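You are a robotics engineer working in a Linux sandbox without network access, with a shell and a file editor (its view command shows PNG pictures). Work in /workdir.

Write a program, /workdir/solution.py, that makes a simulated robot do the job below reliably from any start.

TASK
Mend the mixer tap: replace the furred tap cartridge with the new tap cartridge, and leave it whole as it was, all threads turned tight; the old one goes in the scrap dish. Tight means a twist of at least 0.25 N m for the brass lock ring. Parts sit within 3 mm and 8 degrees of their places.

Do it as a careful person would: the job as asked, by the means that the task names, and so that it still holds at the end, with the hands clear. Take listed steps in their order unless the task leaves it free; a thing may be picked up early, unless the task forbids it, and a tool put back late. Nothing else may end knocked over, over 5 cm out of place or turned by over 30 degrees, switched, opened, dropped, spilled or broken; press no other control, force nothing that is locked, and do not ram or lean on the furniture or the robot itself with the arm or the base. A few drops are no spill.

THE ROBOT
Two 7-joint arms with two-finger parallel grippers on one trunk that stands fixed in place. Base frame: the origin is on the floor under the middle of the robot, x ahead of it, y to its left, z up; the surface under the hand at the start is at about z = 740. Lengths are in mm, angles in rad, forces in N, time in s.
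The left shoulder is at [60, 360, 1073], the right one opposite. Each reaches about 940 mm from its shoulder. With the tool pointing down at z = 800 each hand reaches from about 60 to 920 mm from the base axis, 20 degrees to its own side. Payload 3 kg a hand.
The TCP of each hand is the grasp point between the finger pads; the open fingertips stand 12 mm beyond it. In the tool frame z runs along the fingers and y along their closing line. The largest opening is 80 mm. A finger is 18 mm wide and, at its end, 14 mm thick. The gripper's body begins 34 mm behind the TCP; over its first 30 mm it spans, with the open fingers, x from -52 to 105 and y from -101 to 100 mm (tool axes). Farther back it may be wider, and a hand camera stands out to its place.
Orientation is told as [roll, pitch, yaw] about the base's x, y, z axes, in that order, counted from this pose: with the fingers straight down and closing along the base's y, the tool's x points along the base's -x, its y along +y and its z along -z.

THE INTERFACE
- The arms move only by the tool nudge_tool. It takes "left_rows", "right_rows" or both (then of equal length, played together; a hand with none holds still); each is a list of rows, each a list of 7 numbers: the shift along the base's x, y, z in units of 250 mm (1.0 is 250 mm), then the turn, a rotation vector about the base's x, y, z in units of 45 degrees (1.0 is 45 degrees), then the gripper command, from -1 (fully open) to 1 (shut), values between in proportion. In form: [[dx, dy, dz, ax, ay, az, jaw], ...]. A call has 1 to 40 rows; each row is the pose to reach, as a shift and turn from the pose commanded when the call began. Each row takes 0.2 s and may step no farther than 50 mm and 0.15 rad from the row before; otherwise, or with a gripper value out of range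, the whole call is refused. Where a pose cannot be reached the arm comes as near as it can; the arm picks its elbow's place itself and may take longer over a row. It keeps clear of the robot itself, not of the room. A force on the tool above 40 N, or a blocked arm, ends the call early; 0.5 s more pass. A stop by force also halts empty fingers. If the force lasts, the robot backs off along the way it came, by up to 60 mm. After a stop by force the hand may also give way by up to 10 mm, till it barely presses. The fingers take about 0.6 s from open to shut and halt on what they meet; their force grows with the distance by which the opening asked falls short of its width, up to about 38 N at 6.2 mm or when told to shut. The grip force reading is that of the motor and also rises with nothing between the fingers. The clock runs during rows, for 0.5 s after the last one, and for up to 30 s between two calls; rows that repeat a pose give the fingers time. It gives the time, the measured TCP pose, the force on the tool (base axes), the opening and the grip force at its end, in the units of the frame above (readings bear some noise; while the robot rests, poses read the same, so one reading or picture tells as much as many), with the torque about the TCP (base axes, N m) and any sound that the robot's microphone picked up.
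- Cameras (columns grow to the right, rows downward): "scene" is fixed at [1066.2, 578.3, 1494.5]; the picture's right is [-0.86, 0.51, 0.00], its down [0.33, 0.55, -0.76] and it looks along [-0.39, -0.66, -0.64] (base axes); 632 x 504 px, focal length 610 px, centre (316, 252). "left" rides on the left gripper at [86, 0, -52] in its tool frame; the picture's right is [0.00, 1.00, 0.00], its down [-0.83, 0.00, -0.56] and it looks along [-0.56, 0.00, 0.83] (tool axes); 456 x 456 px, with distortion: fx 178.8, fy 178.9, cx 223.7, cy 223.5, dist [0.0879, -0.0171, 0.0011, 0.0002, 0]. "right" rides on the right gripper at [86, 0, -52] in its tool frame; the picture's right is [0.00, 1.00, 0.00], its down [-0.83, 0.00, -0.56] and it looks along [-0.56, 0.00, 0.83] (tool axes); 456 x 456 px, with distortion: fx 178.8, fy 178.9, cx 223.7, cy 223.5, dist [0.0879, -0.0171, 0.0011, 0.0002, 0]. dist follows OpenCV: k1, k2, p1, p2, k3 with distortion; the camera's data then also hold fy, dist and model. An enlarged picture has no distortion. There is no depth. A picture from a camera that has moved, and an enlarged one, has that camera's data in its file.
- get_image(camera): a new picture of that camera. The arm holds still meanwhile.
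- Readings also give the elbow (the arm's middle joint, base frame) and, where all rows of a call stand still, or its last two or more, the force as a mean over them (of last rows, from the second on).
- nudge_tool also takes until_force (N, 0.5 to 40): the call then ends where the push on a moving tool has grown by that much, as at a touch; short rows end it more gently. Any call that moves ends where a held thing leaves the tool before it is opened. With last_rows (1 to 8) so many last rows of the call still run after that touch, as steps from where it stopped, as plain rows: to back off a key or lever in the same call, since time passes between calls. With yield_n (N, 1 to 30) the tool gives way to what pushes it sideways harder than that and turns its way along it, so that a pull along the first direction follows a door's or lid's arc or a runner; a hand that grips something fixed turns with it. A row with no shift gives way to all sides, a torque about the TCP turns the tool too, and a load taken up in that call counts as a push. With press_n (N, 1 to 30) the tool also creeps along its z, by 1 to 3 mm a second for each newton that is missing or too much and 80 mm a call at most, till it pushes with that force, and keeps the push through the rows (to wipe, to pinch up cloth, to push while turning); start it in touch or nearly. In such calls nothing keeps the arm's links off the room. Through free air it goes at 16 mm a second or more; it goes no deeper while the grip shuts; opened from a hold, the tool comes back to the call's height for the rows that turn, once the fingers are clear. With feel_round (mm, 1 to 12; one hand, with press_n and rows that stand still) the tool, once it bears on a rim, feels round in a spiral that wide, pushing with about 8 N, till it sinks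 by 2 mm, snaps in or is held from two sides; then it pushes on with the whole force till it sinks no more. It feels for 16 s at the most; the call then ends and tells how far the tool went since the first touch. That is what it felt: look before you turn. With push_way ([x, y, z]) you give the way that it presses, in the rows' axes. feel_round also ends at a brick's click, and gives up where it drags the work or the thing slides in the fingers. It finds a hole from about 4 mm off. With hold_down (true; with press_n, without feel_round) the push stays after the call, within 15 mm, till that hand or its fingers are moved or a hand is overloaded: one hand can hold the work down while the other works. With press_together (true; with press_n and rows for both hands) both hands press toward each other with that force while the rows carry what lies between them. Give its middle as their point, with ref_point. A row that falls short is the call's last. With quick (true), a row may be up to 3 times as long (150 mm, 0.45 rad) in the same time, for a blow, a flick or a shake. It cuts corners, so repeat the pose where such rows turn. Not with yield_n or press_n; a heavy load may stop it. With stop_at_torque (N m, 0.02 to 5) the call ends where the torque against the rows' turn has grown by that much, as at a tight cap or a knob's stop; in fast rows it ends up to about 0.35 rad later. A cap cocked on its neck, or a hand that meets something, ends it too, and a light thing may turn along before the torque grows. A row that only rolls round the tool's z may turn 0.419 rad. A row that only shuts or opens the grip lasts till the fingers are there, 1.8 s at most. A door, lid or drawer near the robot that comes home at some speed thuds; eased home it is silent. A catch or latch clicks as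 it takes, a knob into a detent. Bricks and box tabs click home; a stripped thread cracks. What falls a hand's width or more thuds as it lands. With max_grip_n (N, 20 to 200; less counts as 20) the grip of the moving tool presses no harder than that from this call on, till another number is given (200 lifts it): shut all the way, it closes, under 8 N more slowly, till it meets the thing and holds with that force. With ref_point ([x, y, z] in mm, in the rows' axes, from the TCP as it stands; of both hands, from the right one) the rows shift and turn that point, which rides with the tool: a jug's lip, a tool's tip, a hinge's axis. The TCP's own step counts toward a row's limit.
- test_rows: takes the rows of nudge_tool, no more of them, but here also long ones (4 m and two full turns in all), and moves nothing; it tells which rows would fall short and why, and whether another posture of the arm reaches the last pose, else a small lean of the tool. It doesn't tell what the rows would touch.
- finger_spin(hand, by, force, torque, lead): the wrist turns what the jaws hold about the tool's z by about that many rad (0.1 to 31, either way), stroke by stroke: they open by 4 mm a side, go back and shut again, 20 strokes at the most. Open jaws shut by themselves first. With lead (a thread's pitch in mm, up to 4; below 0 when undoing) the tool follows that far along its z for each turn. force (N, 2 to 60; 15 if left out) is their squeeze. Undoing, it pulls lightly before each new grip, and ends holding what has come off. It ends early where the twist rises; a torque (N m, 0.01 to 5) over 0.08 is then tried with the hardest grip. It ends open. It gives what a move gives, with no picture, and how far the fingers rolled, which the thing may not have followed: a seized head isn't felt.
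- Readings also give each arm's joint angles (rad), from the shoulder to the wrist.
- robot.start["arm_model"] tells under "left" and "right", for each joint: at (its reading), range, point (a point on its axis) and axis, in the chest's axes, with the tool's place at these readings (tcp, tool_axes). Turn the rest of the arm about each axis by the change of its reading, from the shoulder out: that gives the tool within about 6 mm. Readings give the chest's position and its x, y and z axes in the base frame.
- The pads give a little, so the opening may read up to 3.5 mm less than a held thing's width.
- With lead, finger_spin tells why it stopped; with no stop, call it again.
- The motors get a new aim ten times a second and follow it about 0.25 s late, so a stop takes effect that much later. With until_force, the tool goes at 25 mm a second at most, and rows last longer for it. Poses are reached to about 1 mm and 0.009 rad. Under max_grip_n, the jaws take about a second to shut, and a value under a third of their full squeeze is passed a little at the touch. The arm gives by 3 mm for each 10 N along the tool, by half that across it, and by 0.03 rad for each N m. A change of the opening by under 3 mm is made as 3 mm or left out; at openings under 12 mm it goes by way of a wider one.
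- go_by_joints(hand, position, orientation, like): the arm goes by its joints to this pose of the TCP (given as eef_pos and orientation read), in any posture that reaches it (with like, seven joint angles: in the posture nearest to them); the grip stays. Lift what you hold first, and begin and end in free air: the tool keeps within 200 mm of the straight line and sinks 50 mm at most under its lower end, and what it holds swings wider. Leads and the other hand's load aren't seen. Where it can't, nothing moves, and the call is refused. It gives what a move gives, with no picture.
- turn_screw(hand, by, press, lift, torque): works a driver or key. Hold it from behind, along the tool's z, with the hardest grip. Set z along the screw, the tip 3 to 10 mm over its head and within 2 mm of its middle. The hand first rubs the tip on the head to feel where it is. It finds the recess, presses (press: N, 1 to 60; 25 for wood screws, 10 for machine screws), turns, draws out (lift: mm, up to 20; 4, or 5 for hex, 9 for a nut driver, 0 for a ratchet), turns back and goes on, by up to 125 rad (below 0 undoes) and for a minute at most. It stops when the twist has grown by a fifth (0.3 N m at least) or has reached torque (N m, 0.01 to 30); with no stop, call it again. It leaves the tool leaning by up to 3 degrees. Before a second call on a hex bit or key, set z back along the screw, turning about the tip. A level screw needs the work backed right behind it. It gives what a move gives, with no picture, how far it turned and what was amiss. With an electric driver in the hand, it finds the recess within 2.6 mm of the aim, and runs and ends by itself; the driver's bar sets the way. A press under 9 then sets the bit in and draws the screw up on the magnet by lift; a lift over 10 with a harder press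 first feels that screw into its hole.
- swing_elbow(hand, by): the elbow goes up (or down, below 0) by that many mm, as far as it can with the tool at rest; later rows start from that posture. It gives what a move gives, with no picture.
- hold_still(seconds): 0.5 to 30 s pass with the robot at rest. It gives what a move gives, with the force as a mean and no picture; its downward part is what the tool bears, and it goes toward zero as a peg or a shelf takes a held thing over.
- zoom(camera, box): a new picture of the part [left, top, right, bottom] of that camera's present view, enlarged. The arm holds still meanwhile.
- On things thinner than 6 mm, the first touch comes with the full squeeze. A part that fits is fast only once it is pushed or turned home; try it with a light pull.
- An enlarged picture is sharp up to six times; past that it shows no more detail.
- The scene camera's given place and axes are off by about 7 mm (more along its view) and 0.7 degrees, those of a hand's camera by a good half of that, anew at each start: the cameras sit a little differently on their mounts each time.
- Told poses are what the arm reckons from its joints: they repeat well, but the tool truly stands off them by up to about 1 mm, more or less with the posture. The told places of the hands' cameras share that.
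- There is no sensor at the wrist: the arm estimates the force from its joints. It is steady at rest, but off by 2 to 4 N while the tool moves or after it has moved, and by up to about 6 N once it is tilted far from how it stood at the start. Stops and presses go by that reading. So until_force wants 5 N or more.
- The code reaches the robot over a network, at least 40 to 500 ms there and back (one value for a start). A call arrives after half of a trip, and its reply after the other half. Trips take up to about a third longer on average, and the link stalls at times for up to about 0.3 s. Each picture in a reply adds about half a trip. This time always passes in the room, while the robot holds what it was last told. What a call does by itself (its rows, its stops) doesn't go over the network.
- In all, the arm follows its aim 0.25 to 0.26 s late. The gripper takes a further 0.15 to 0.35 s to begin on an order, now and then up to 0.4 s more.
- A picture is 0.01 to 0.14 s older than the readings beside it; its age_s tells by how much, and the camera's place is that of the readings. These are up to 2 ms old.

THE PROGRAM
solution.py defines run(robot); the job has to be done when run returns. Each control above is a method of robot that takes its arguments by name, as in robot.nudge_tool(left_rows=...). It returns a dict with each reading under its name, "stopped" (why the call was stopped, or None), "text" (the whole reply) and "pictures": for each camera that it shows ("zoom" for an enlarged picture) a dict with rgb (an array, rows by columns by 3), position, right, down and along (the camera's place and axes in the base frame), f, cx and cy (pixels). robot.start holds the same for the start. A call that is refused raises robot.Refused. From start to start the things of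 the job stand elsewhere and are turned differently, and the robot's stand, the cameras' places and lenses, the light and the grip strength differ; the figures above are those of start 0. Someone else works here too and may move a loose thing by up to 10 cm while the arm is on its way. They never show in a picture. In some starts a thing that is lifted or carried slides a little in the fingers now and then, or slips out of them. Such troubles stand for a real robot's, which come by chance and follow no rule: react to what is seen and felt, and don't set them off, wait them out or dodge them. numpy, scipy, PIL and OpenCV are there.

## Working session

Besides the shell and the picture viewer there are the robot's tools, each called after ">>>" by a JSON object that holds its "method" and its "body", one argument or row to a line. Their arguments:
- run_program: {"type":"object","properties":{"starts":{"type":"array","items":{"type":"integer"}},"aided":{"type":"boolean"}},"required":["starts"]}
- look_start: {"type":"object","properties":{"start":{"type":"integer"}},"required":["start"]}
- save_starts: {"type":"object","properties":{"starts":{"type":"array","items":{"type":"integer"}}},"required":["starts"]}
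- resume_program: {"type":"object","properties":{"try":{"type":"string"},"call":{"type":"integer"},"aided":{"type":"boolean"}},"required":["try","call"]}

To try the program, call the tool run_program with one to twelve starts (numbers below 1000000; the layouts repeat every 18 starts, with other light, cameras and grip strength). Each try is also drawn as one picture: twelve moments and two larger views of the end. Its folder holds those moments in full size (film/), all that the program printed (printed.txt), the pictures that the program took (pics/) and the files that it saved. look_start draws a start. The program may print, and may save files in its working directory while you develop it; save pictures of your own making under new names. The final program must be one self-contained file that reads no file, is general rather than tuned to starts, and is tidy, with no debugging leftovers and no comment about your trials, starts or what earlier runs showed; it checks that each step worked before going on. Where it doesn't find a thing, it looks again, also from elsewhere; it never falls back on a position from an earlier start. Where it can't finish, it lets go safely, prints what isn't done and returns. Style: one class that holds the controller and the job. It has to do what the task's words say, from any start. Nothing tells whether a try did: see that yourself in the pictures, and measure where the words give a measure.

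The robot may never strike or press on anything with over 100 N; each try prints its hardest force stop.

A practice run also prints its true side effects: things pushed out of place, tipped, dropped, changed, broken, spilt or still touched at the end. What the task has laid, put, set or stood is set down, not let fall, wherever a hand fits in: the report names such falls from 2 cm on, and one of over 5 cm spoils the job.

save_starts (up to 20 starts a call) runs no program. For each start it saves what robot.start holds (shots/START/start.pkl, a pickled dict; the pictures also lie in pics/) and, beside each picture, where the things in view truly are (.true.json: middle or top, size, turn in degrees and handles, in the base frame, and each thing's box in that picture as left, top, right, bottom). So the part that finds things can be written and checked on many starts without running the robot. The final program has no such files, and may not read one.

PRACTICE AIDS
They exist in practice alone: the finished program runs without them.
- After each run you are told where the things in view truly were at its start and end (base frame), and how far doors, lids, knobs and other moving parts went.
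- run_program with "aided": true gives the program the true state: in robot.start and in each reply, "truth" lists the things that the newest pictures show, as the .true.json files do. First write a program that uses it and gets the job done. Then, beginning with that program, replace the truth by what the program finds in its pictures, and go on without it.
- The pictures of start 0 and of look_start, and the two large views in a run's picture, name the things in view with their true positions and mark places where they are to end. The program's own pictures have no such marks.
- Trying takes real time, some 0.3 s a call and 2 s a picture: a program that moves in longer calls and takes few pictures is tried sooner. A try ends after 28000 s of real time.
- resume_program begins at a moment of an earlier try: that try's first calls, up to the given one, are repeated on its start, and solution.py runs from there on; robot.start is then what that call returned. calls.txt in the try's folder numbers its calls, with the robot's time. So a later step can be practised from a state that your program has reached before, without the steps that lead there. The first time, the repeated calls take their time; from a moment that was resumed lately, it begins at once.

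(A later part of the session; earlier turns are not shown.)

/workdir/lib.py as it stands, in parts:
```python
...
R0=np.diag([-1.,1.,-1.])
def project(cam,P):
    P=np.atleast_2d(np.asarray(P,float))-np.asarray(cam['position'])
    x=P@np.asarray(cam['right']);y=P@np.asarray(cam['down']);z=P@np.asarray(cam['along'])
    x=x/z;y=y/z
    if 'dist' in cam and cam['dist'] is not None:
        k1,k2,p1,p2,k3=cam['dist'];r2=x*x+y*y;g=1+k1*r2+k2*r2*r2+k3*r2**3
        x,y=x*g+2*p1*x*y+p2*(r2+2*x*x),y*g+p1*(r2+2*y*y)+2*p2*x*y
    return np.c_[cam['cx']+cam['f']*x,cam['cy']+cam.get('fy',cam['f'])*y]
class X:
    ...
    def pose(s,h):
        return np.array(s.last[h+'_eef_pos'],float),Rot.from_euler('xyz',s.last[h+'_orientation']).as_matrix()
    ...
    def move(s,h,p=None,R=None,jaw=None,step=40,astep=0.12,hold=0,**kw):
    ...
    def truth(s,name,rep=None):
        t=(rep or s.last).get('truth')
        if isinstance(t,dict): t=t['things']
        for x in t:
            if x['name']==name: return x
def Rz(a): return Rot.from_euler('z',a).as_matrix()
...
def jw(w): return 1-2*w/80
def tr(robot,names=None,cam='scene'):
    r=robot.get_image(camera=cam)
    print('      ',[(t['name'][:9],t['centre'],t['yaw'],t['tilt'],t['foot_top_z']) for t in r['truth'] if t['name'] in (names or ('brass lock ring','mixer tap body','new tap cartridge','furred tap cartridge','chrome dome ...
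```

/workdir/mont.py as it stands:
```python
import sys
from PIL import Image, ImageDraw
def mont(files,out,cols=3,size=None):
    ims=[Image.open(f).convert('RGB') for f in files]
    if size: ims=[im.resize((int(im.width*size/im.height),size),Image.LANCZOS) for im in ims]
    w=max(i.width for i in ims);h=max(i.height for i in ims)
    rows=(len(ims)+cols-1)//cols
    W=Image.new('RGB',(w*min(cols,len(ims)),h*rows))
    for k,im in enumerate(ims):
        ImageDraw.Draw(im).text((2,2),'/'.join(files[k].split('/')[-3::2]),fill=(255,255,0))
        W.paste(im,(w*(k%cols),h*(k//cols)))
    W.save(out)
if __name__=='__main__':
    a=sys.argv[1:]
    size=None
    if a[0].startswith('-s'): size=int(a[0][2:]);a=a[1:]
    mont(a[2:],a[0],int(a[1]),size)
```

```bash
cd /workdir; R=$(ls -d runs/*|tail -1); head -n -10 $R/printed.txt | sed 's/T \[.*\] w/w/' | cut -c5-190; tail -1 $R/calls.txt;python3 mont.py -s456 tmp/a.png 5 $R/pics/*zoom.png
```

```text
 t 396.1 pos [723.9, -59.6, 949.8] ori [-0.002, 0.0, -0.815] F [-0.5, 1.6, -1.0] w 63.7 g 0.0 el 1266.2 
 t 398.4 pos [723.3, -210.0, 949.9] ori [0.0, 0.002, 0.002] F [-0.2, 0.5, -0.8] w 63.7 g 0.1 el 1306.0 
 t 400.0 pos [724.7, -209.7, 820.6] ori [0.0, 0.002, -0.002] F [-0.3, 1.7, 0.0] w 63.7 g 0.1 el 1253.0 
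 t 402.5 pos [724.1, -209.4, 765.1] ori [0.0, 0.003, 0.0] F [-1.3, 1.7, 0.0] w 63.7 g 0.1 el 1222.2 
 t 404.4 pos [724.1, -209.3, 765.2] ori [0.0, 0.002, 0.0] F [-1.2, 1.7, -0.3] w 46.9 g 34.8 el 1222.2 
 t 406.3 pos [723.7, -210.0, 949.6] ori [0.0, 0.005, 0.0] F [-0.8, 0.8, -1.3] w 46.9 g 35.0 el 1305.0 
 t 407.9 pos [724.0, -58.8, 949.2] ori [-0.002, 0.002, 0.0] F [-2.2, 1.3, -1.8] w 46.9 g 35.0 el 1265.1 
 t 409.5 pos [724.1, -58.8, 899.4] ori [0.0, 0.002, 0.0] F [-0.8, 0.0, -0.9] w 46.9 g 34.8 el 1248.1 
 t 410.7 pos [724.4, -59.0, 885.8] ori [0.0, 0.002, 0.0] F [-0.9, 0.7, -1.0] w 46.9 g 34.9 el 1243.1 
 t 411.9 pos [724.4, -59.0, 881.8] ori [0.0, 0.002, 0.0] F [-0.8, 0.4, -0.6] w 46.9 g 34.8 el 1241.0 
 t 413.1 pos [724.3, -59.2, 878.6] ori [0.0, 0.002, 0.0] F [-0.9, 0.3, 0.1] w 46.9 g 34.9 el 1240.0 
 t 414.3 pos [724.6, -59.2, 876.6] ori [0.0, 0.003, 0.0] F [0.0, -0.5, 3.2] w 46.9 g 34.6 el 1238.9 
 t 415.5 pos [724.8, -59.2, 876.2] ori [-0.002, 0.003, 0.0] F [-0.8, -1.0, 7.2] w 46.9 g 34.8 el 1238.1 
 t 416.7 pos [724.7, -59.4, 875.8] ori [-0.002, 0.002, -0.002] F [-1.7, -2.6, 11.1] w 46.9 g 35.2 el 1238.1 
 t 417.9 pos [724.7, -59.3, 875.7] ori [0.0, 0.0, -0.002] F [-1.2, -2.1, 15.5] w 46.9 g 34.9 el 1238.9 
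   [('chrome do', [724.0, -59.0, 877.0], 89.0, 2, [863.0, 892.0]), ('tap lever', [811.0, -209.0, 768.0], 90.0, 0, [752.0, 784.0]), ('mixer tap', [752.0, -59.0, 813.0], 90.0, 0, [752.0, 8
 t 419.9 pos [723.4, -59.0, 877.1] ori [0.0, -0.002, -0.002] F [-0.2, 0.0, 0.2] w 64.0 g 0.1 el 1241.0 
   [('chrome do', [724.0, -59.0, 878.0], 86.0, 0, [864.0, 891.0]), ('tap lever', [811.0, -209.0, 768.0], 90.0, 0, [752.0, 784.0]), ('mixer tap', [752.0, -59.0, 813.0], 90.0, 0, [752.0, 8
 t 421.5 pos [724.4, -59.1, 949.4] ori [-0.002, 0.0, -0.002] F [-0.5, 2.7, -0.6] w 64.0 g 0.2 el 1265.9 
 t 423.3 pos [783.8, -208.7, 949.5] ori [0.002, 0.0, 0.0] F [0.0, 1.4, -0.8] w 64.0 g 0.1 el 1254.8 
 t 425.0 pos [783.9, -209.2, 820.7] ori [0.0, -0.002, -0.002] F [-1.5, 2.1, -1.1] w 64.0 g 0.1 el 1202.9 
 t 427.5 pos [784.3, -209.0, 765.7] ori [0.0, -0.002, -0.002] F [0.1, 0.8, -1.6] w 64.0 g 0.1 el 1169.0 
 t 429.4 pos [784.1, -209.0, 765.2] ori [-0.002, -0.002, -0.002] F [-0.2, 0.9, -2.2] w 42.2 g 35.2 el 1169.0 
 t 431.2 pos [783.4, -209.5, 948.5] ori [-0.002, 0.002, -0.001] F [-0.1, 3.1, -2.1] w 42.2 g 35.2 el 1255.2 
 t 433.0 pos [724.5, -58.9, 950.1] ori [-0.002, -0.002, -0.002] F [-0.5, 1.0, -1.5] w 42.2 g 34.8 el 1266.0 
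ET 0 0 0
 t 434.2 pos [724.0, -58.8, 930.1] ori [0.0, -0.002, -0.002] F [-0.9, 1.2, -1.0] w 42.2 g 34.9 el 1260.1 
 t 435.4 pos [724.0, -58.8, 921.3] ori [0.0, 0.0, -0.002] F [-1.0, 1.6, -1.9] w 42.2 g 35.1 el 1257.0 
 t 436.6 pos [724.0, -58.8, 916.3] ori [-0.002, 0.0, -0.002] F [-0.5, 1.9, -2.1] w 42.2 g 35.0 el 1255.1 
 t 437.8 pos [723.9, -58.8, 911.6] ori [0.0, 0.0, -0.002] F [-0.4, 1.9, -2.2] w 42.2 g 34.9 el 1253.8 
 t 439.1 pos [724.2, -59.1, 908.5] ori [-0.002, -0.003, -0.002] F [-1.2, 0.5, 2.3] w 42.2 g 35.3 el 1252.0 
 t 440.3 pos [724.4, -59.1, 908.3] ori [-0.002, -0.003, -0.002] F [-3.1, 0.1, 7.0] w 42.2 g 34.7 el 1252.0 
 t 441.6 pos [724.5, -59.0, 908.1] ori [-0.002, -0.005, -0.002] F [-4.0, -1.4, 12.1] w 42.2 g 35.1 el 1252.0 
   [('chrome do', [724.0, -59.0, 878.0], 86.0, 0, [864.0, 891.0]), ('tap lever', [751.0, -59.0, 911.0], 90.0, 0, [895.0, 927.0]), ('mixer tap', [752.0, -59.0, 813.0], 90.0, 0, [752.0, 87
 t 444.0 pos [724.1, -59.4, 929.0] ori [0.0, 0.0, -0.002] F [-1.0, 2.6, -2.6] w 42.2 g 35.4 el 1260.0 
ET 0 1.2 0
 t 445.0 pos [724.0, -57.6, 929.3] ori [-0.002, 0.0, -0.002] F [-1.2, 2.3, -1.8] w 42.2 g 35.1 el 1258.8 
 t 446.2 pos [724.2, -58.1, 921.6] ori [-0.002, 0.0, -0.002] F [-0.9, 2.0, -1.8] w 42.2 g 34.7 el 1255.9 
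 t 447.4 pos [724.1, -58.3, 915.8] ori [-0.002, 0.0, -0.002] F [-1.5, 1.2, -2.9] w 42.2 g 35.0 el 1255.0 
 t 448.6 pos [723.6, -58.2, 911.6] ori [-0.002, -0.002, -0.002] F [-1.4, 0.2, -2.0] w 42.2 g 34.9 el 1254.1 
 t 449.8 pos [724.3, -58.7, 908.5] ori [-0.002, -0.004, -0.002] F [-2.7, 0.3, 1.7] w 42.2 g 34.6 el 1251.9 
 t 451.0 pos [724.4, -58.7, 908.3] ori [-0.002, -0.005, -0.002] F [-4.2, -0.8, 7.9] w 42.2 g 35.1 el 1251.9 
 t 452.2 pos [724.6, -58.6, 908.2] ori [0.0, -0.007, -0.001] F [-5.5, -1.3, 11.2] w 42.2 g 34.5 el 1251.9 
   [('chrome do', [724.0, -59.0, 878.0], 86.0, 0, [864.0, 891.0]), ('tap lever', [751.0, -59.0, 911.0], 90.0, 0, [895.0, 927.0]), ('mixer tap', [752.0, -59.0, 813.0], 90.0, 0, [752.0, 87
 t 454.7 pos [724.1, -57.9, 929.8] ori [0.0, 0.0, -0.002] F [-1.4, 2.6, -2.4] w 42.2 g 34.9 el 1259.0 
ET 1.2 0 0
 t 455.7 pos [725.0, -58.7, 929.3] ori [0.0, 0.0, -0.002] F [-0.8, 3.0, -2.2] w 42.2 g 35.2 el 1259.0 
 t 456.9 pos [724.9, -58.6, 921.4] ori [-0.002, 0.0, -0.002] F [0.0, 2.1, -1.3] w 42.2 g 35.0 el 1256.1 
 t 458.1 pos [724.8, -59.1, 916.4] ori [-0.002, 0.0, 0.0] F [-3.4, 2.4, -2.3] w 42.2 g 35.0 el 1254.0 
 t 459.3 pos [724.8, -59.0, 912.1] ori [0.0, -0.002, -0.002] F [-1.2, 1.7, -2.0] w 42.2 g 35.0 el 1253.1 
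 t 460.5 pos [724.8, -59.0, 908.7] ori [-0.001, -0.004, -0.002] F [-3.1, 0.5, 2.2] w 42.2 g 35.1 el 1252.2 
 t 461.7 pos [724.9, -59.0, 908.4] ori [0.0, -0.007, -0.002] F [-4.6, -0.1, 6.9] w 42.2 g 35.2 el 1252.2 
 t 463.0 pos [724.9, -58.9, 908.3] ori [0.0, -0.007, 0.0] F [-7.3, -0.5, 11.9] w 42.2 g 34.8 el 1252.1 
   [('chrome do', [724.0, -59.0, 878.0], 86.0, 0, [864.0, 891.0]), ('tap lever', [752.0, -59.0, 911.0], 90.0, 0, [895.0, 927.0]), ('mixer tap', [752.0, -59.0, 813.0], 90.0, 0, [752.0, 87
 t 465.4 pos [725.1, -59.4, 929.9] ori [-0.002, 0.0, -0.002] F [0.1, 2.0, -2.1] w 42.2 g 34.7 el 1259.1 
ET 0 0 6
 t 466.4 pos [723.5, -59.0, 929.5] ori [0.0, 0.0, 0.099] F [-0.7, 1.8, -2.6] w 42.2 g 35.0 el 1260.0 
 t 467.7 pos [723.6, -58.9, 922.0] ori [0.0, 0.0, 0.098] F [-1.0, 2.5, -2.6] w 42.2 g 34.9 el 1256.9 
 t 468.9 pos [724.1, -58.9, 916.4] ori [-0.002, 0.0, 0.098] F [1.2, 2.3, -3.2] w 42.2 g 34.9 el 1255.1 
 t 470.1 pos [724.3, -58.9, 911.8] ori [0.0, 0.0, 0.098] F [-0.5, 1.7, -3.3] w 42.2 g 35.4 el 1253.1 
 t 471.3 pos [724.5, -58.9, 908.4] ori [-0.002, -0.002, 0.098] F [-1.7, 1.0, 1.1] w 42.2 g 35.4 el 1251.8 
 t 472.5 pos [724.5, -59.0, 908.2] ori [0.0, -0.005, 0.098] F [-1.8, 1.6, 6.1] w 42.2 g 34.7 el 1252.2 
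 t 473.7 pos [724.7, -59.0, 908.1] ori [0.0, -0.005, 0.098] F [-4.0, 0.5, 11.4] w 42.2 g 34.9 el 1251.9 
   [('chrome do', [724.0, -59.0, 878.0], 86.0, 0, [864.0, 891.0]), ('tap lever', [751.0, -56.0, 911.0], 95.0, 0, [895.0, 927.0]), ('mixer tap', [752.0, -59.0, 813.0], 90.0, 0, [752.0, 87
 t 476.4 pos [724.4, -59.0, 929.6] ori [0.0, 0.0, 0.098] F [-0.3, 1.1, -2.7] w 42.2 g 35.2 el 1259.0 
365 487.5 s nudge_tool
```

View /workdir/tmp/a.png

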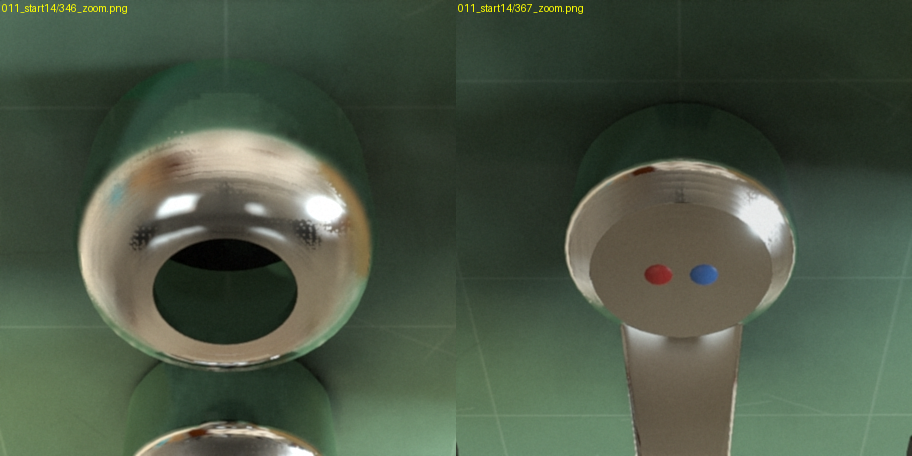

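```bash
cd /workdir; cat > e9.py <<'EOF'
def run(robot):
    x=X(robot)
    h='right'
    x.cmd[h]=(np.array([724,-60,878.2]),Rz(-0.81)); x.jaw[h]=jw(56)
    x.move(h,[724,-60,950],jaw=jw(64))
    x.move(h,[724,-210,950],Rz(0))
    x.move(h,[724,-210,765.5],step=30)
    x.move(h,jaw=1)
    x.move(h,[724,-210,950])
    x.move(h,[724,-59.5,950])
    N=('chrome dome','tap lever','mixer tap body')
    x.move(h,[724,-59.5,885],step=15)
    x.move(h,[724,-59.5,870],until_force=6)
    for f in (18,24,30):
        x.move(h,press_n=f,hold=6); print(x.last['text'].split('\n')[-4:])
        tr(robot,N)
    x.move(h,[724,-59.5,x.pose(h)[0][2]+2],hold=2)
    x.move(h,[724,-59.5,x.cmd[h][0][2]+1],hold=2)
    x.move(h,[724,-59.5,x.cmd[h][0][2]-2],jaw=jw(64))
    tr(robot,N)
    x.move(h,[724,-59.5,950])
    x.move(h,[784,-209.5,950])
    x.move(h,[784,-209.5,765.5],step=30)
    x.move(h,jaw=1)
    x.move(h,[784,-209.5,950])
    x.move(h,[724,-59.5,950])
    x.move(h,[724,-59.5,925])
    x.move(h,[724,-59.5,890],until_force=28,step=3)
    tr(robot,N)
    x.move(h,hold=2)
    x.cmd[h]=(x.pose(h)[0],Rz(0))
    x.move(h,[724,-59.5,x.cmd[h][0][2]+2],hold=2)
    x.move(h,[724,-59.5,x.cmd[h][0][2]+2],hold=2)
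    x.move(h,[724,-59.5,x.cmd[h][0][2]+2],hold=2)
    tr(robot,N)
EOF
cat lib.py e9.py > solution.py
```

```text
(no output)
```

>>> {"method": "resume_program", "body": {
  "try": "010_start14",
  "call": 291,
  "aided": true
}}

```text
start 14: the program crashed; ended at 428 s after 21 calls; force stops 1, the hardest at 75 N; side effects: mixer board is still touched; picture: runs/012_start14/film.png
truly, at the start (base frame, mm): new tap cartridge middle [653.0, -169.0, 783.0], turned -85.0 degrees; chrome dome middle [724.0, -60.0, 877.0], turned 90.0 degrees; tap lever middle [751.0, -60.0, 910.0], turned 90.0 degrees; mixer scrap top [689.0, 105.0, 756.0], turned 90.0 degrees; mixer tap leaflet middle [492.0, -85.0, 873.0], turned 87.0 degrees; scrap dish middle [689.0, 105.0, 763.0], turned 90.0 degrees; mixer tap body middle [751.0, -60.0, 813.0], turned 90.0 degrees; tap mending board middle [759.0, -60.0, 746.0], turned 90.0 degrees
truly, at the end (base frame, mm): new tap cartridge middle [724.0, -59.0, 880.0], turned -90.0 degrees; brass lock ring middle [724.0, -59.0, 873.0], turned -97.0 degrees; chrome dome middle [724.0, -60.0, 878.0], turned 86.0 degrees; tap lever middle [811.0, -209.0, 768.0], turned 90.0 degrees; furred tap cartridge middle [689.0, 105.0, 787.0], turned 90.0 degrees; mixer scrap top [689.0, 105.0, 756.0], turned 90.0 degrees; tap mending board middle [759.0, -60.0, 746.0], turned 90.0 degrees; mixer tap body middle [752.0, -59.0, 813.0], turned 90.0 degrees; mixer tap leaflet middle [492.0, -85.0, 873.0], turned 87.0 degrees; scrap dish middle [689.0, 105.0, 763.0], turned 90.0 degrees; ironing tray middle [634.0, -525.0, 755.0], turned 180.0 degrees
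52.0, -59.0, 813.0], 90.0, 0, [752.0, 875.0])]
move t 417.2 pos [726.6, -57.4, 875.4] ori [0.007, -0.012, 0.002] F [-2.5, 0.2, 23.2] T [-0.55, 0.03, 0.1] w 44.6 g 35.4 el 1238.0 
['right_elbow: [317.0, -246.1, 1238.0]', "right joints allow a turn about the tool's z of: [1.92, -4.538]", 'chest position: [-0.6, -0.1, 1073.0]', 'chest axes: [[1.0, 0.0, 0.0007], [0.0, 1.0, 0.0], [-0.0007, 0.0, 1.0]]']
       [('chrome do', [725.0, -57.0, 891.0], 89.0, 11, [873.0, 909.0]), ('tap lever', [811.0, -209.0, 768.0], 90.0, 0, [752.0, 784.0]), ('mixer tap', [752.0, -59.0, 813.0], 90.0, 0, [752.0, 875.0])]
move t 419.1 pos [726.5, -57.5, 875.6] ori [0.012, -0.014, 0.003] F [7.9, 6.3, 17.1] T [-0.48, 0.05, 0.13] w 44.6 g 35.3 el 1239.0 
move t 420.5 pos [726.4, -57.5, 875.6] ori [0.01, -0.014, -0.002] F [8.5, 6.3, 15.2] T [-0.26, 0.06, 0.17] w 44.6 g 35.1 el 1240.0 
move t 422.0 pos [725.4, -58.6, 875.5] ori [0.004, -0.012, -0.002] F [4.1, 3.5, 19.3] T [-0.54, 0.13, 0.17] w 63.7 g 0.1 el 1239.9 
       [('chrome do', [723.0, -59.0, 883.0], 90.0, 7, [865.0, 900.0]), ('tap lever', [811.0, -209.0, 768.0], 90.0, 0, [752.0, 784.0]), ('mixer tap', [752.0, -59.0, 813.0], 90.0, 0, [752.0, 875.0])]
move t 423.6 pos [721.4, -61.3, 933.8] ori [0.0, -0.002, -0.002] F [-0.2, 1.6, -2.0] T [-0.36, -0.03, 0.19] w 63.7 g 0.0 el 1265.1 
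move t 425.4 pos [781.8, -210.7, 934.3] ori [0.002, 0.0, -0.002] F [-1.7, 1.6, -0.9] T [-0.18, -0.18, -0.12] w 63.7 g 0.1 el 1252.9 
move t 427.8 pos [781.3, -211.1, 763.7] ori [0.0, 0.004, -0.003] F [-1.5, -0.7, 1.0] T [0.01, 0.06, 0.04] w 63.7 g 0.1 el 1170.9 
     ['stops so far: 1, the hardest at 75 N', 'stopped in row 7 (right hand): the force on the tool passed its limit at 75 N (the readings are from after the stop); the commanded pose is now the me']
Traceback (most recent call last):
  File "solution.py", line 77, in run
    x.move(h,[784,-209.5,765.5],step=30)
    ~~~~~~^^^^^^^^^^^^^^^^^^^^^^^^^^^^^^
  File "solution.py", line 35, in move
    if 'out of reach' in s.last['text'] or 'passed its limit' in s.last['text'] or 'blocked' in s.last['text']: raise RuntimeError('abort')
                                                                                                                ^^^^^^^^^^^^^^^^^^^^^^^^^^^
RuntimeError: abort
```

```bash
cd /workdir; R=$(ls -d runs/*|tail -1); sed -n 7,26p $R/printed.txt | sed 's/T \[.*\] w/w/' | cut -c1-420; tail -1 $R/calls.txt
```

```text
move t 407.8 pos [724.0, -58.4, 893.6] ori [-0.009, -0.005, -0.007] F [-5.8, 0.4, 14.0] w 46.9 g 34.8 el 1246.0 
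move t 409.0 pos [724.1, -58.2, 894.3] ori [-0.003, 0.0, -0.007] F [0.1, 2.4, 0.6] w 46.9 g 35.2 el 1246.9 
     ["stopped in row 1 (right hand): the force on the tool changed by as much as was asked; the commanded pose now lies on the row's line, as far along as t"]
move t 411.2 pos [725.5, -58.1, 892.5] ori [-0.002, -0.005, -0.003] F [-3.3, 2.1, 17.6] w 46.9 g 35.5 el 1245.0 
['right_elbow: [313.0, -247.0, 1245.0]', "right joints allow a turn about the tool's z of: [1.92, -4.363]", 'chest position: [-0.6, -0.1, 1073.0]', 'chest axes: [[1.0, 0.0, 0.0006], [0.0, 1.0, 0.0], [-0.0006, 0.0, 1.0]]']
       [('chrome do', [724.0, -58.0, 895.0], 89.0, 0, [882.0, 909.0]), ('tap lever', [811.0, -209.0, 768.0], 90.0, 0, [752.0, 784.0]), ('mixer tap', [752.0, -59.0, 813.0], 90.0, 0, [752.0, 875.0])]
move t 413.9 pos [725.8, -58.0, 892.4] ori [-0.006, -0.007, 0.0] F [-3.4, 0.4, 23.4] w 46.9 g 35.0 el 1243.9 
['right_elbow: [314.0, -246.0, 1243.9]', "right joints allow a turn about the tool's z of: [1.92, -4.363]", 'chest position: [-0.7, -0.1, 1073.0]', 'chest axes: [[1.0, 0.0, 0.0007], [0.0, 1.0, 0.0], [-0.0007, 0.0, 1.0]]']
       [('chrome do', [725.0, -58.0, 895.0], 89.0, 1, [881.0, 909.0]), ('tap lever', [811.0, -209.0, 768.0], 90.0, 0, [752.0, 784.0]), ('mixer tap', [752.0, -59.0, 813.0], 90.0, 0, [752.0, 875.0])]
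move t 417.2 pos [726.6, -57.4, 875.4] ori [0.007, -0.012, 0.002] F [-2.5, 0.2, 23.2] w 44.6 g 35.4 el 1238.0 
['right_elbow: [317.0, -246.1, 1238.0]', "right joints allow a turn about the tool's z of: [1.92, -4.538]", 'chest position: [-0.6, -0.1, 1073.0]', 'chest axes: [[1.0, 0.0, 0.0007], [0.0, 1.0, 0.0], [-0.0007, 0.0, 1.0]]']
       [('chrome do', [725.0, -57.0, 891.0], 89.0, 11, [873.0, 909.0]), ('tap lever', [811.0, -209.0, 768.0], 90.0, 0, [752.0, 784.0]), ('mixer tap', [752.0, -59.0, 813.0], 90.0, 0, [752.0, 875.0])]
move t 419.1 pos [726.5, -57.5, 875.6] ori [0.012, -0.014, 0.003] F [7.9, 6.3, 17.1] w 44.6 g 35.3 el 1239.0 
move t 420.5 pos [726.4, -57.5, 875.6] ori [0.01, -0.014, -0.002] F [8.5, 6.3, 15.2] w 44.6 g 35.1 el 1240.0 
move t 422.0 pos [725.4, -58.6, 875.5] ori [0.004, -0.012, -0.002] F [4.1, 3.5, 19.3] w 63.7 g 0.1 el 1239.9 
       [('chrome do', [723.0, -59.0, 883.0], 90.0, 7, [865.0, 900.0]), ('tap lever', [811.0, -209.0, 768.0], 90.0, 0, [752.0, 784.0]), ('mixer tap', [752.0, -59.0, 813.0], 90.0, 0, [752.0, 875.0])]
move t 423.6 pos [721.4, -61.3, 933.8] ori [0.0, -0.002, -0.002] F [-0.2, 1.6, -2.0] w 63.7 g 0.0 el 1265.1 
move t 425.4 pos [781.8, -210.7, 934.3] ori [0.002, 0.0, -0.002] F [-1.7, 1.6, -0.9] w 63.7 g 0.1 el 1252.9 
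move t 427.8 pos [781.3, -211.1, 763.7] ori [0.0, 0.004, -0.003] F [-1.5, -0.7, 1.0] w 63.7 g 0.1 el 1170.9 
     ['stops so far: 1, the hardest at 75 N', 'stopped in row 7 (right hand): the force on the tool passed its limit at 75 N (the readings are from after the stop); the commanded pose is now the me']
312 427.8 s nudge_tool
```

```bash
cd /workdir; cat >> lib.py <<'EOF'
def sync(x,h,up=25):
    p,R=x.cmd[h]
    x.move(h,p+[0,0,up],step=10)
    x.cmd[h]=(x.pose(h)[0],Rz(x.last[h+'_orientation'][2]))
EOF
sed -i 's/e\[:150\]/e[:260]/' lib.py
cat > e9.py <<'EOF'
def run(robot):
    x=X(robot)
    h='right'
    x.cmd[h]=(np.array([724,-60,878.2]),Rz(-0.81)); x.jaw[h]=jw(56)
    x.move(h,[724,-60,950],jaw=jw(64))
    x.move(h,[724,-210,950],Rz(0))
    x.move(h,[724,-210,765.5],step=30)
    x.move(h,jaw=1)
    x.move(h,[724,-210,950])
    N=('chrome dome','tap lever','mixer tap body')
    for dx,dy in ((1.5,1.5),(-2,0),(0,-1.5)):
        print('OFFSET',dx,dy)
        x.move(h,[724+dx,-59.5+dy,x.cmd[h][0][2]])
        x.move(h,[724+dx,-59.5+dy,902],step=15)
        x.move(h,[724+dx,-59.5+dy,872],until_force=6)
        x.move(h,press_n=10,feel_round=3,hold=2)
        tr(robot,N)
        if dy>=0: sync(x,h,40)
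    x.move(h,jaw=jw(64))
    sync(x,h,45)
    tr(robot,N)
    x.move(h,[724,-59.5,915],Rz(0),jaw=jw(23))
    x.move(h,[724,-59.5,870],until_force=32,step=4)
    tr(robot,N)
    sync(x,h,50)
    tr(robot,N)
    x.move(h,[724,-59.5,950],jaw=jw(64))
    x.move(h,[784,-209.5,950])
    x.move(h,[784,-209.5,790])
    x.move(h,[784,-209.5,765.5],until_force=6)
    x.move(h,jaw=1)
    x.move(h,[784,-209.5,950])
    x.move(h,[724,-59.5,950])
    x.move(h,[724,-59.5,925])
    x.move(h,[724,-59.5,900],until_force=8)
    x.move(h,jaw=jw(64))
    sync(x,h,40)
    x.move(h,[724,-59.5,945],Rz(0),jaw=1)
    x.move(h,[724,-59.5,895],until_force=32,step=4)
    tr(robot,N)
    sync(x,h,50)
    tr(robot,N)
EOF
cat lib.py e9.py > solution.py
```

```text
(no output)
```

>>> {"method": "resume_program", "body": {
  "try": "010_start14",
  "call": 291,
  "aided": true
}}

```text
start 14: the program ran to its end; ended at 475 s after 46 calls; force stops 0; side effects: none; picture: runs/013_start14/film.png
truly, at the start (base frame, mm): new tap cartridge middle [653.0, -169.0, 783.0], turned -85.0 degrees; chrome dome middle [724.0, -60.0, 877.0], turned 90.0 degrees; tap lever middle [751.0, -60.0, 910.0], turned 90.0 degrees; mixer scrap top [689.0, 105.0, 756.0], turned 90.0 degrees; mixer tap leaflet middle [492.0, -85.0, 873.0], turned 87.0 degrees; scrap dish middle [689.0, 105.0, 763.0], turned 90.0 degrees; mixer tap body middle [751.0, -60.0, 813.0], turned 90.0 degrees; tap mending board middle [759.0, -60.0, 746.0], turned 90.0 degrees
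truly, at the end (base frame, mm): new tap cartridge middle [724.0, -59.0, 880.0], turned -90.0 degrees; brass lock ring middle [724.0, -59.0, 873.0], turned -95.0 degrees; chrome dome middle [724.0, -59.0, 877.0], turned 89.0 degrees; tap lever middle [751.0, -59.0, 910.0], turned 90.0 degrees; furred tap cartridge middle [689.0, 105.0, 787.0], turned 90.0 degrees; mixer scrap top [689.0, 105.0, 756.0], turned 90.0 degrees; mixer tap body middle [752.0, -59.0, 813.0], turned 90.0 degrees; tap mending board middle [759.0, -60.0, 746.0], turned 90.0 degrees; mixer tap leaflet middle [492.0, -85.0, 873.0], turned 87.0 degrees; scrap dish middle [689.0, 105.0, 763.0], turned 90.0 degrees
T [-0.23, -0.14, 0.3] w 64.4 g 0.1 el 1264.1 
move t 452.7 pos [784.8, -209.8, 950.9] ori [0.002, 0.009, 0.0] F [-0.2, 0.3, -0.1] T [-0.11, 0.08, 0.13] w 64.4 g 0.0 el 1253.0 
move t 454.3 pos [784.7, -209.1, 790.6] ori [0.0, 0.007, -0.002] F [-0.3, 2.1, -0.6] T [-0.29, -0.23, 0.25] w 64.4 g 0.0 el 1182.9 
move t 456.0 pos [784.3, -209.6, 766.1] ori [0.0, 0.007, -0.002] F [-0.4, 1.7, -1.6] T [-0.21, 0.0, 0.22] w 64.4 g 0.2 el 1168.0 
move t 458.2 pos [784.2, -209.6, 765.6] ori [0.0, 0.009, -0.002] F [-0.3, 1.7, -1.8] T [-0.19, 0.02, 0.21] w 42.2 g 35.1 el 1168.0 
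move t 460.0 pos [784.0, -209.5, 949.7] ori [-0.002, 0.011, -0.002] F [0.4, 2.3, -3.2] T [-0.43, 0.18, 0.09] w 42.2 g 35.2 el 1253.0 
move t 461.8 pos [724.0, -59.7, 950.2] ori [-0.002, 0.009, -0.002] F [-0.6, 1.1, -2.2] T [-0.24, -0.25, 0.19] w 42.2 g 34.9 el 1265.2 
move t 462.9 pos [724.1, -59.4, 925.5] ori [0.0, 0.009, -0.002] F [-0.8, 1.3, -3.6] T [-0.33, -0.12, 0.24] w 42.2 g 34.8 el 1256.9 
move t 464.8 pos [724.3, -59.4, 909.2] ori [0.0, 0.009, -0.002] F [-0.4, 2.2, 0.0] T [-0.25, -0.09, 0.07] w 42.2 g 34.9 el 1251.1 
     ["stopped in row 1 (right hand): the force on the tool changed by as much as was asked; the commanded pose now lies on the row's line, as far along as the tool got"]
move t 466.2 pos [724.3, -59.4, 909.2] ori [0.0, 0.009, -0.002] F [-0.6, 2.2, -0.7] T [-0.25, -0.1, 0.08] w 64.0 g 0.1 el 1251.1 
move t 467.8 pos [724.3, -59.8, 948.8] ori [0.0, 0.009, -0.002] F [-0.4, 2.5, -2.8] T [-0.21, 0.0, 0.07] w 64.0 g 0.1 el 1264.0 
move t 469.4 pos [724.3, -59.3, 945.4] ori [0.0, 0.009, -0.002] F [-1.0, 2.6, -1.5] T [-0.2, -0.14, 0.17] w 0.0 g 27.4 el 1262.9 
move t 472.2 pos [724.9, -59.0, 931.3] ori [0.0, 0.0, -0.002] F [-0.9, 2.0, 0.1] T [-0.49, -0.14, 0.25] w 0.0 g 27.3 el 1259.0 
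     ['heard: snap', "stopped in row 10 (right hand): the force on the tool changed by as much as was asked; the commanded pose now lies on the row's line, as far along as the tool got"]
       [('chrome do', [724.0, -59.0, 877.0], 89.0, 0, [863.0, 890.0]), ('tap lever', [751.0, -59.0, 910.0], 90.0, 0, [894.0, 926.0]), ('mixer tap', [752.0, -59.0, 813.0], 90.0, 0, [752.0, 875.0])]
move t 474.6 pos [723.8, -59.0, 980.6] ori [0.0, 0.0, -0.002] F [-1.6, 1.3, -3.3] T [-0.27, -0.08, 0.19] w 0.0 g 26.7 el 1274.1 
       [('chrome do', [724.0, -59.0, 877.0], 89.0, 0, [863.0, 890.0]), ('tap lever', [751.0, -59.0, 910.0], 90.0, 0, [894.0, 926.0]), ('mixer tap', [752.0, -59.0, 813.0], 90.0, 0, [752.0, 875.0])]
```

```bash
cd /workdir; R=$(ls -d runs/*|tail -1); sed -n 6,48p $R/printed.txt | sed 's/T \[.*\] w/w/' | grep -v "changed by as much" | cut -c1-320; tail -1 $R/calls.txt
```

```text
OFFSET 1.5 1.5
move t 405.9 pos [725.7, -57.6, 949.8] ori [0.002, -0.002, -0.004] F [-1.4, -0.1, -1.1] w 46.9 g 35.0 el 1264.0 
move t 407.5 pos [725.3, -57.5, 901.3] ori [0.004, -0.002, -0.002] F [-0.5, 2.0, -1.9] w 46.9 g 34.8 el 1249.0 
move t 409.1 pos [725.3, -57.8, 894.4] ori [0.004, -0.002, -0.002] F [0.2, 1.7, -1.1] w 46.9 g 34.8 el 1245.9 
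move t 416.0 pos [724.3, -59.2, 877.0] ori [0.003, -0.007, -0.014] F [0.3, 0.5, 0.4] w 46.9 g 35.1 el 1241.1 
     ['the right tool went since the first touch: [-1.2, -1.6, -17.6]', 'stopped in row 3 (right hand): it sank and bears again, or is held from two sides; the commanded pose is now the measured one']
       [('chrome do', [724.0, -59.0, 878.0], 89.0, 0, [864.0, 891.0]), ('tap lever', [811.0, -209.0, 768.0], 90.0, 0, [752.0, 784.0]), ('mixer tap', [752.0, -59.0, 813.0], 90.0, 0, [752.0, 875.0])]
move t 418.0 pos [724.0, -59.2, 916.6] ori [0.003, -0.007, -0.014] F [0.2, 1.4, -1.7] w 46.9 g 34.9 el 1257.1 
OFFSET -2 0
move t 419.0 pos [722.7, -58.9, 916.6] ori [0.003, -0.009, -0.014] F [0.4, 1.9, -1.5] w 46.9 g 35.1 el 1258.0 
move t 420.0 pos [722.4, -58.9, 902.4] ori [0.003, -0.009, -0.014] F [0.1, 1.5, -0.1] w 46.9 g 35.1 el 1253.0 
move t 421.6 pos [722.5, -59.3, 894.4] ori [0.003, -0.007, -0.014] F [0.3, 2.2, -0.5] w 46.9 g 34.8 el 1249.8 
move t 426.8 pos [724.6, -59.1, 876.7] ori [0.005, 0.003, -0.014] F [-1.8, 0.6, 0.6] w 46.9 g 35.3 el 1239.1 
     ['the right tool went since the first touch: [1.8, 0.0, -17.6]', 'stopped in row 3 (right hand): it sank and bears again, or is held from two sides; the commanded pose is now the measured one']
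       [('chrome do', [724.0, -59.0, 878.0], 89.0, 0, [864.0, 891.0]), ('tap lever', [811.0, -209.0, 768.0], 90.0, 0, [752.0, 784.0]), ('mixer tap', [752.0, -59.0, 813.0], 90.0, 0, [752.0, 875.0])]
move t 428.8 pos [724.2, -59.1, 916.3] ori [0.005, 0.003, -0.014] F [-1.0, 0.8, -2.2] w 46.9 g 35.4 el 1255.0 
OFFSET 0 -1.5
move t 429.9 pos [724.5, -60.9, 916.2] ori [0.005, 0.003, -0.014] F [-1.4, 1.0, -1.4] w 46.9 g 34.5 el 1254.8 
move t 431.0 pos [724.6, -60.7, 901.8] ori [0.005, 0.002, -0.014] F [-0.8, 1.9, -1.3] w 46.9 g 35.4 el 1250.1 
move t 432.6 pos [724.6, -60.8, 894.3] ori [0.005, 0.003, -0.014] F [-0.8, 1.2, -1.8] w 46.9 g 34.7 el 1247.2 
move t 437.6 pos [724.5, -59.1, 876.4] ori [-0.002, 0.009, -0.014] F [-0.4, 1.4, -0.1] w 46.9 g 34.8 el 1238.1 
     ['the right tool went since the first touch: [0.0, 1.7, -17.5]', 'stopped in row 3 (right hand): it sank and bears again, or is held from two sides; the commanded pose is now the measured one']
       [('chrome do', [724.0, -59.0, 878.0], 89.0, 0, [864.0, 891.0]), ('tap lever', [811.0, -209.0, 768.0], 90.0, 0, [752.0, 784.0]), ('mixer tap', [752.0, -59.0, 813.0], 90.0, 0, [752.0, 875.0])]
move t 439.4 pos [724.4, -59.1, 876.0] ori [-0.002, 0.009, -0.014] F [0.1, 2.2, -1.2] w 64.0 g 0.1 el 1238.1 
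move t 441.2 pos [724.8, -58.7, 920.7] ori [-0.002, 0.009, -0.014] F [-0.9, 0.9, -1.9] w 64.0 g 0.1 el 1254.0 
       [('chrome do', [724.0, -59.0, 878.0], 89.0, 0, [864.0, 891.0]), ('tap lever', [811.0, -209.0, 768.0], 90.0, 0, [752.0, 784.0]), ('mixer tap', [752.0, -59.0, 813.0], 90.0, 0, [752.0, 875.0])]
move t 443.3 pos [724.1, -59.8, 915.9] ori [0.0, 0.007, -0.002] F [-0.1, 1.4, -1.3] w 23.1 g 0.1 el 1254.1 
move t 446.0 pos [724.5, -59.7, 902.0] ori [0.0, 0.005, -0.002] F [1.7, 1.9, 1.7] w 23.1 g 0.2 el 1248.9 
       [('chrome do', [724.0, -59.0, 877.0], 89.0, 0, [863.0, 890.0]), ('tap lever', [811.0, -209.0, 768.0], 90.0, 0, [752.0, 784.0]), ('mixer tap', [752.0, -59.0, 813.0], 90.0, 0, [752.0, 875.0])]
move t 448.3 pos [723.8, -60.0, 950.8] ori [0.0, 0.007, -0.002] F [-1.5, 1.5, -2.8] w 23.1 g 0.1 el 1266.3 
       [('chrome do', [724.0, -59.0, 877.0], 89.0, 0, [863.0, 890.0]), ('tap lever', [811.0, -209.0, 768.0], 90.0, 0, [752.0, 784.0]), ('mixer tap', [752.0, -59.0, 813.0], 90.0, 0, [752.0, 875.0])]
move t 450.9 pos [724.6, -59.3, 950.6] ori [0.0, 0.009, -0.002] F [-2.6, 1.3, -2.1] w 64.4 g 0.1 el 1264.1 
move t 452.7 pos [784.8, -209.8, 950.9] ori [0.002, 0.009, 0.0] F [-0.2, 0.3, -0.1] w 64.4 g 0.0 el 1253.0 
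move t 454.3 pos [784.7, -209.1, 790.6] ori [0.0, 0.007, -0.002] F [-0.3, 2.1, -0.6] w 64.4 g 0.0 el 1182.9 
move t 456.0 pos [784.3, -209.6, 766.1] ori [0.0, 0.007, -0.002] F [-0.4, 1.7, -1.6] w 64.4 g 0.2 el 1168.0 
move t 458.2 pos [784.2, -209.6, 765.6] ori [0.0, 0.009, -0.002] F [-0.3, 1.7, -1.8] w 42.2 g 35.1 el 1168.0 
move t 460.0 pos [784.0, -209.5, 949.7] ori [-0.002, 0.011, -0.002] F [0.4, 2.3, -3.2] w 42.2 g 35.2 el 1253.0 
move t 461.8 pos [724.0, -59.7, 950.2] ori [-0.002, 0.009, -0.002] F [-0.6, 1.1, -2.2] w 42.2 g 34.9 el 1265.2 
move t 462.9 pos [724.1, -59.4, 925.5] ori [0.0, 0.009, -0.002] F [-0.8, 1.3, -3.6] w 42.2 g 34.8 el 1256.9 
337 474.9 s get_image
```

```bash
cd /workdir; cat > e10.py <<'EOF'
import pickle
def run(robot):
    x=X(robot)
    D=np.array(x.truth('chrome dome')['centre']);C=np.array(x.truth('new tap cartridge')['centre'])
    out=[]
    def snap(h,tag,P=None,half=40,box=None):
        p,R=x.pose(h);T=R@R0
        cam=dict(position=p+T@[86,0,-52],right=T@[0,1,0],down=T@[-.8275,0,-.5615],along=T@[-.5615,0,.8275],**{k:robot.start['pictures'][h][k] for k in ('f','fy','cx','cy','dist')})
        if box is None:
            u,v=project(cam,P)[0];u=min(max(u,half),456-half);v=min(max(v,half),456-half)
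            box=[int(u-half),int(v-half),int(u+half),int(v+half)]
        r=robot.zoom(camera=h,box=box)
        out.append(dict(h=h,tag=tag,pos=x.last[h+'_eef_pos'],ori=x.last[h+'_orientation'],w=x.last[h+'_gripper_width'],pic=r['pictures']['zoom'],D=D,C=C,box=box))
    h='left' if D[1]>0 else 'right';o='right' if h=='left' else 'left'
    for k in (h,o):
        snap(k,'fingers',box=[84,180,364,456])
        snap(k,'fingerL',box=[70,265,170,365])
        snap(k,'fingerR',box=[278,265,378,365])
    x.move(o,[480,450*(1 if o=='left' else -1),1120])
    x.move(h,[D[0],D[1],x.pose(h)[0][2]])
    x.move(h,[D[0],D[1],1000])
    snap(h,'tapwide',[D[0],D[1],830],100)
    x.move(h,[D[0],D[1],960])
    snap(h,'fingers',box=[84,180,364,456])
    for a in (0,1.57,3.14):
        x.move(h,None,Rz(a),astep=0.4 if a else 0.12)
        snap(h,'tap',[D[0],D[1],915],45)
        snap(h,'tapwide',[D[0],D[1],830],100)
    x.move(h,None,Rz(1.57),astep=0.4)
    x.move(h,None,Rz(0),astep=0.4)
    x.move(h,[D[0],D[1],1100])
    if h=='left': x.move(h,[480,450,1120])
    h='right'
    x.move(h,[C[0],C[1],1100])
    x.move(h,[C[0],C[1],960 if C[0]<D[0]-60 and abs(C[1]-D[1])<260 else 870])
    for a in (0,1.0,2.0):
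        x.move(h,None,Rz(a),astep=0.4 if a else 0.12)
        snap(h,'cart',C,40)
    pickle.dump(out,open('data.pkl','wb'))
EOF
cat lib.py e10.py > solution.py
```

```text
(no output)
```

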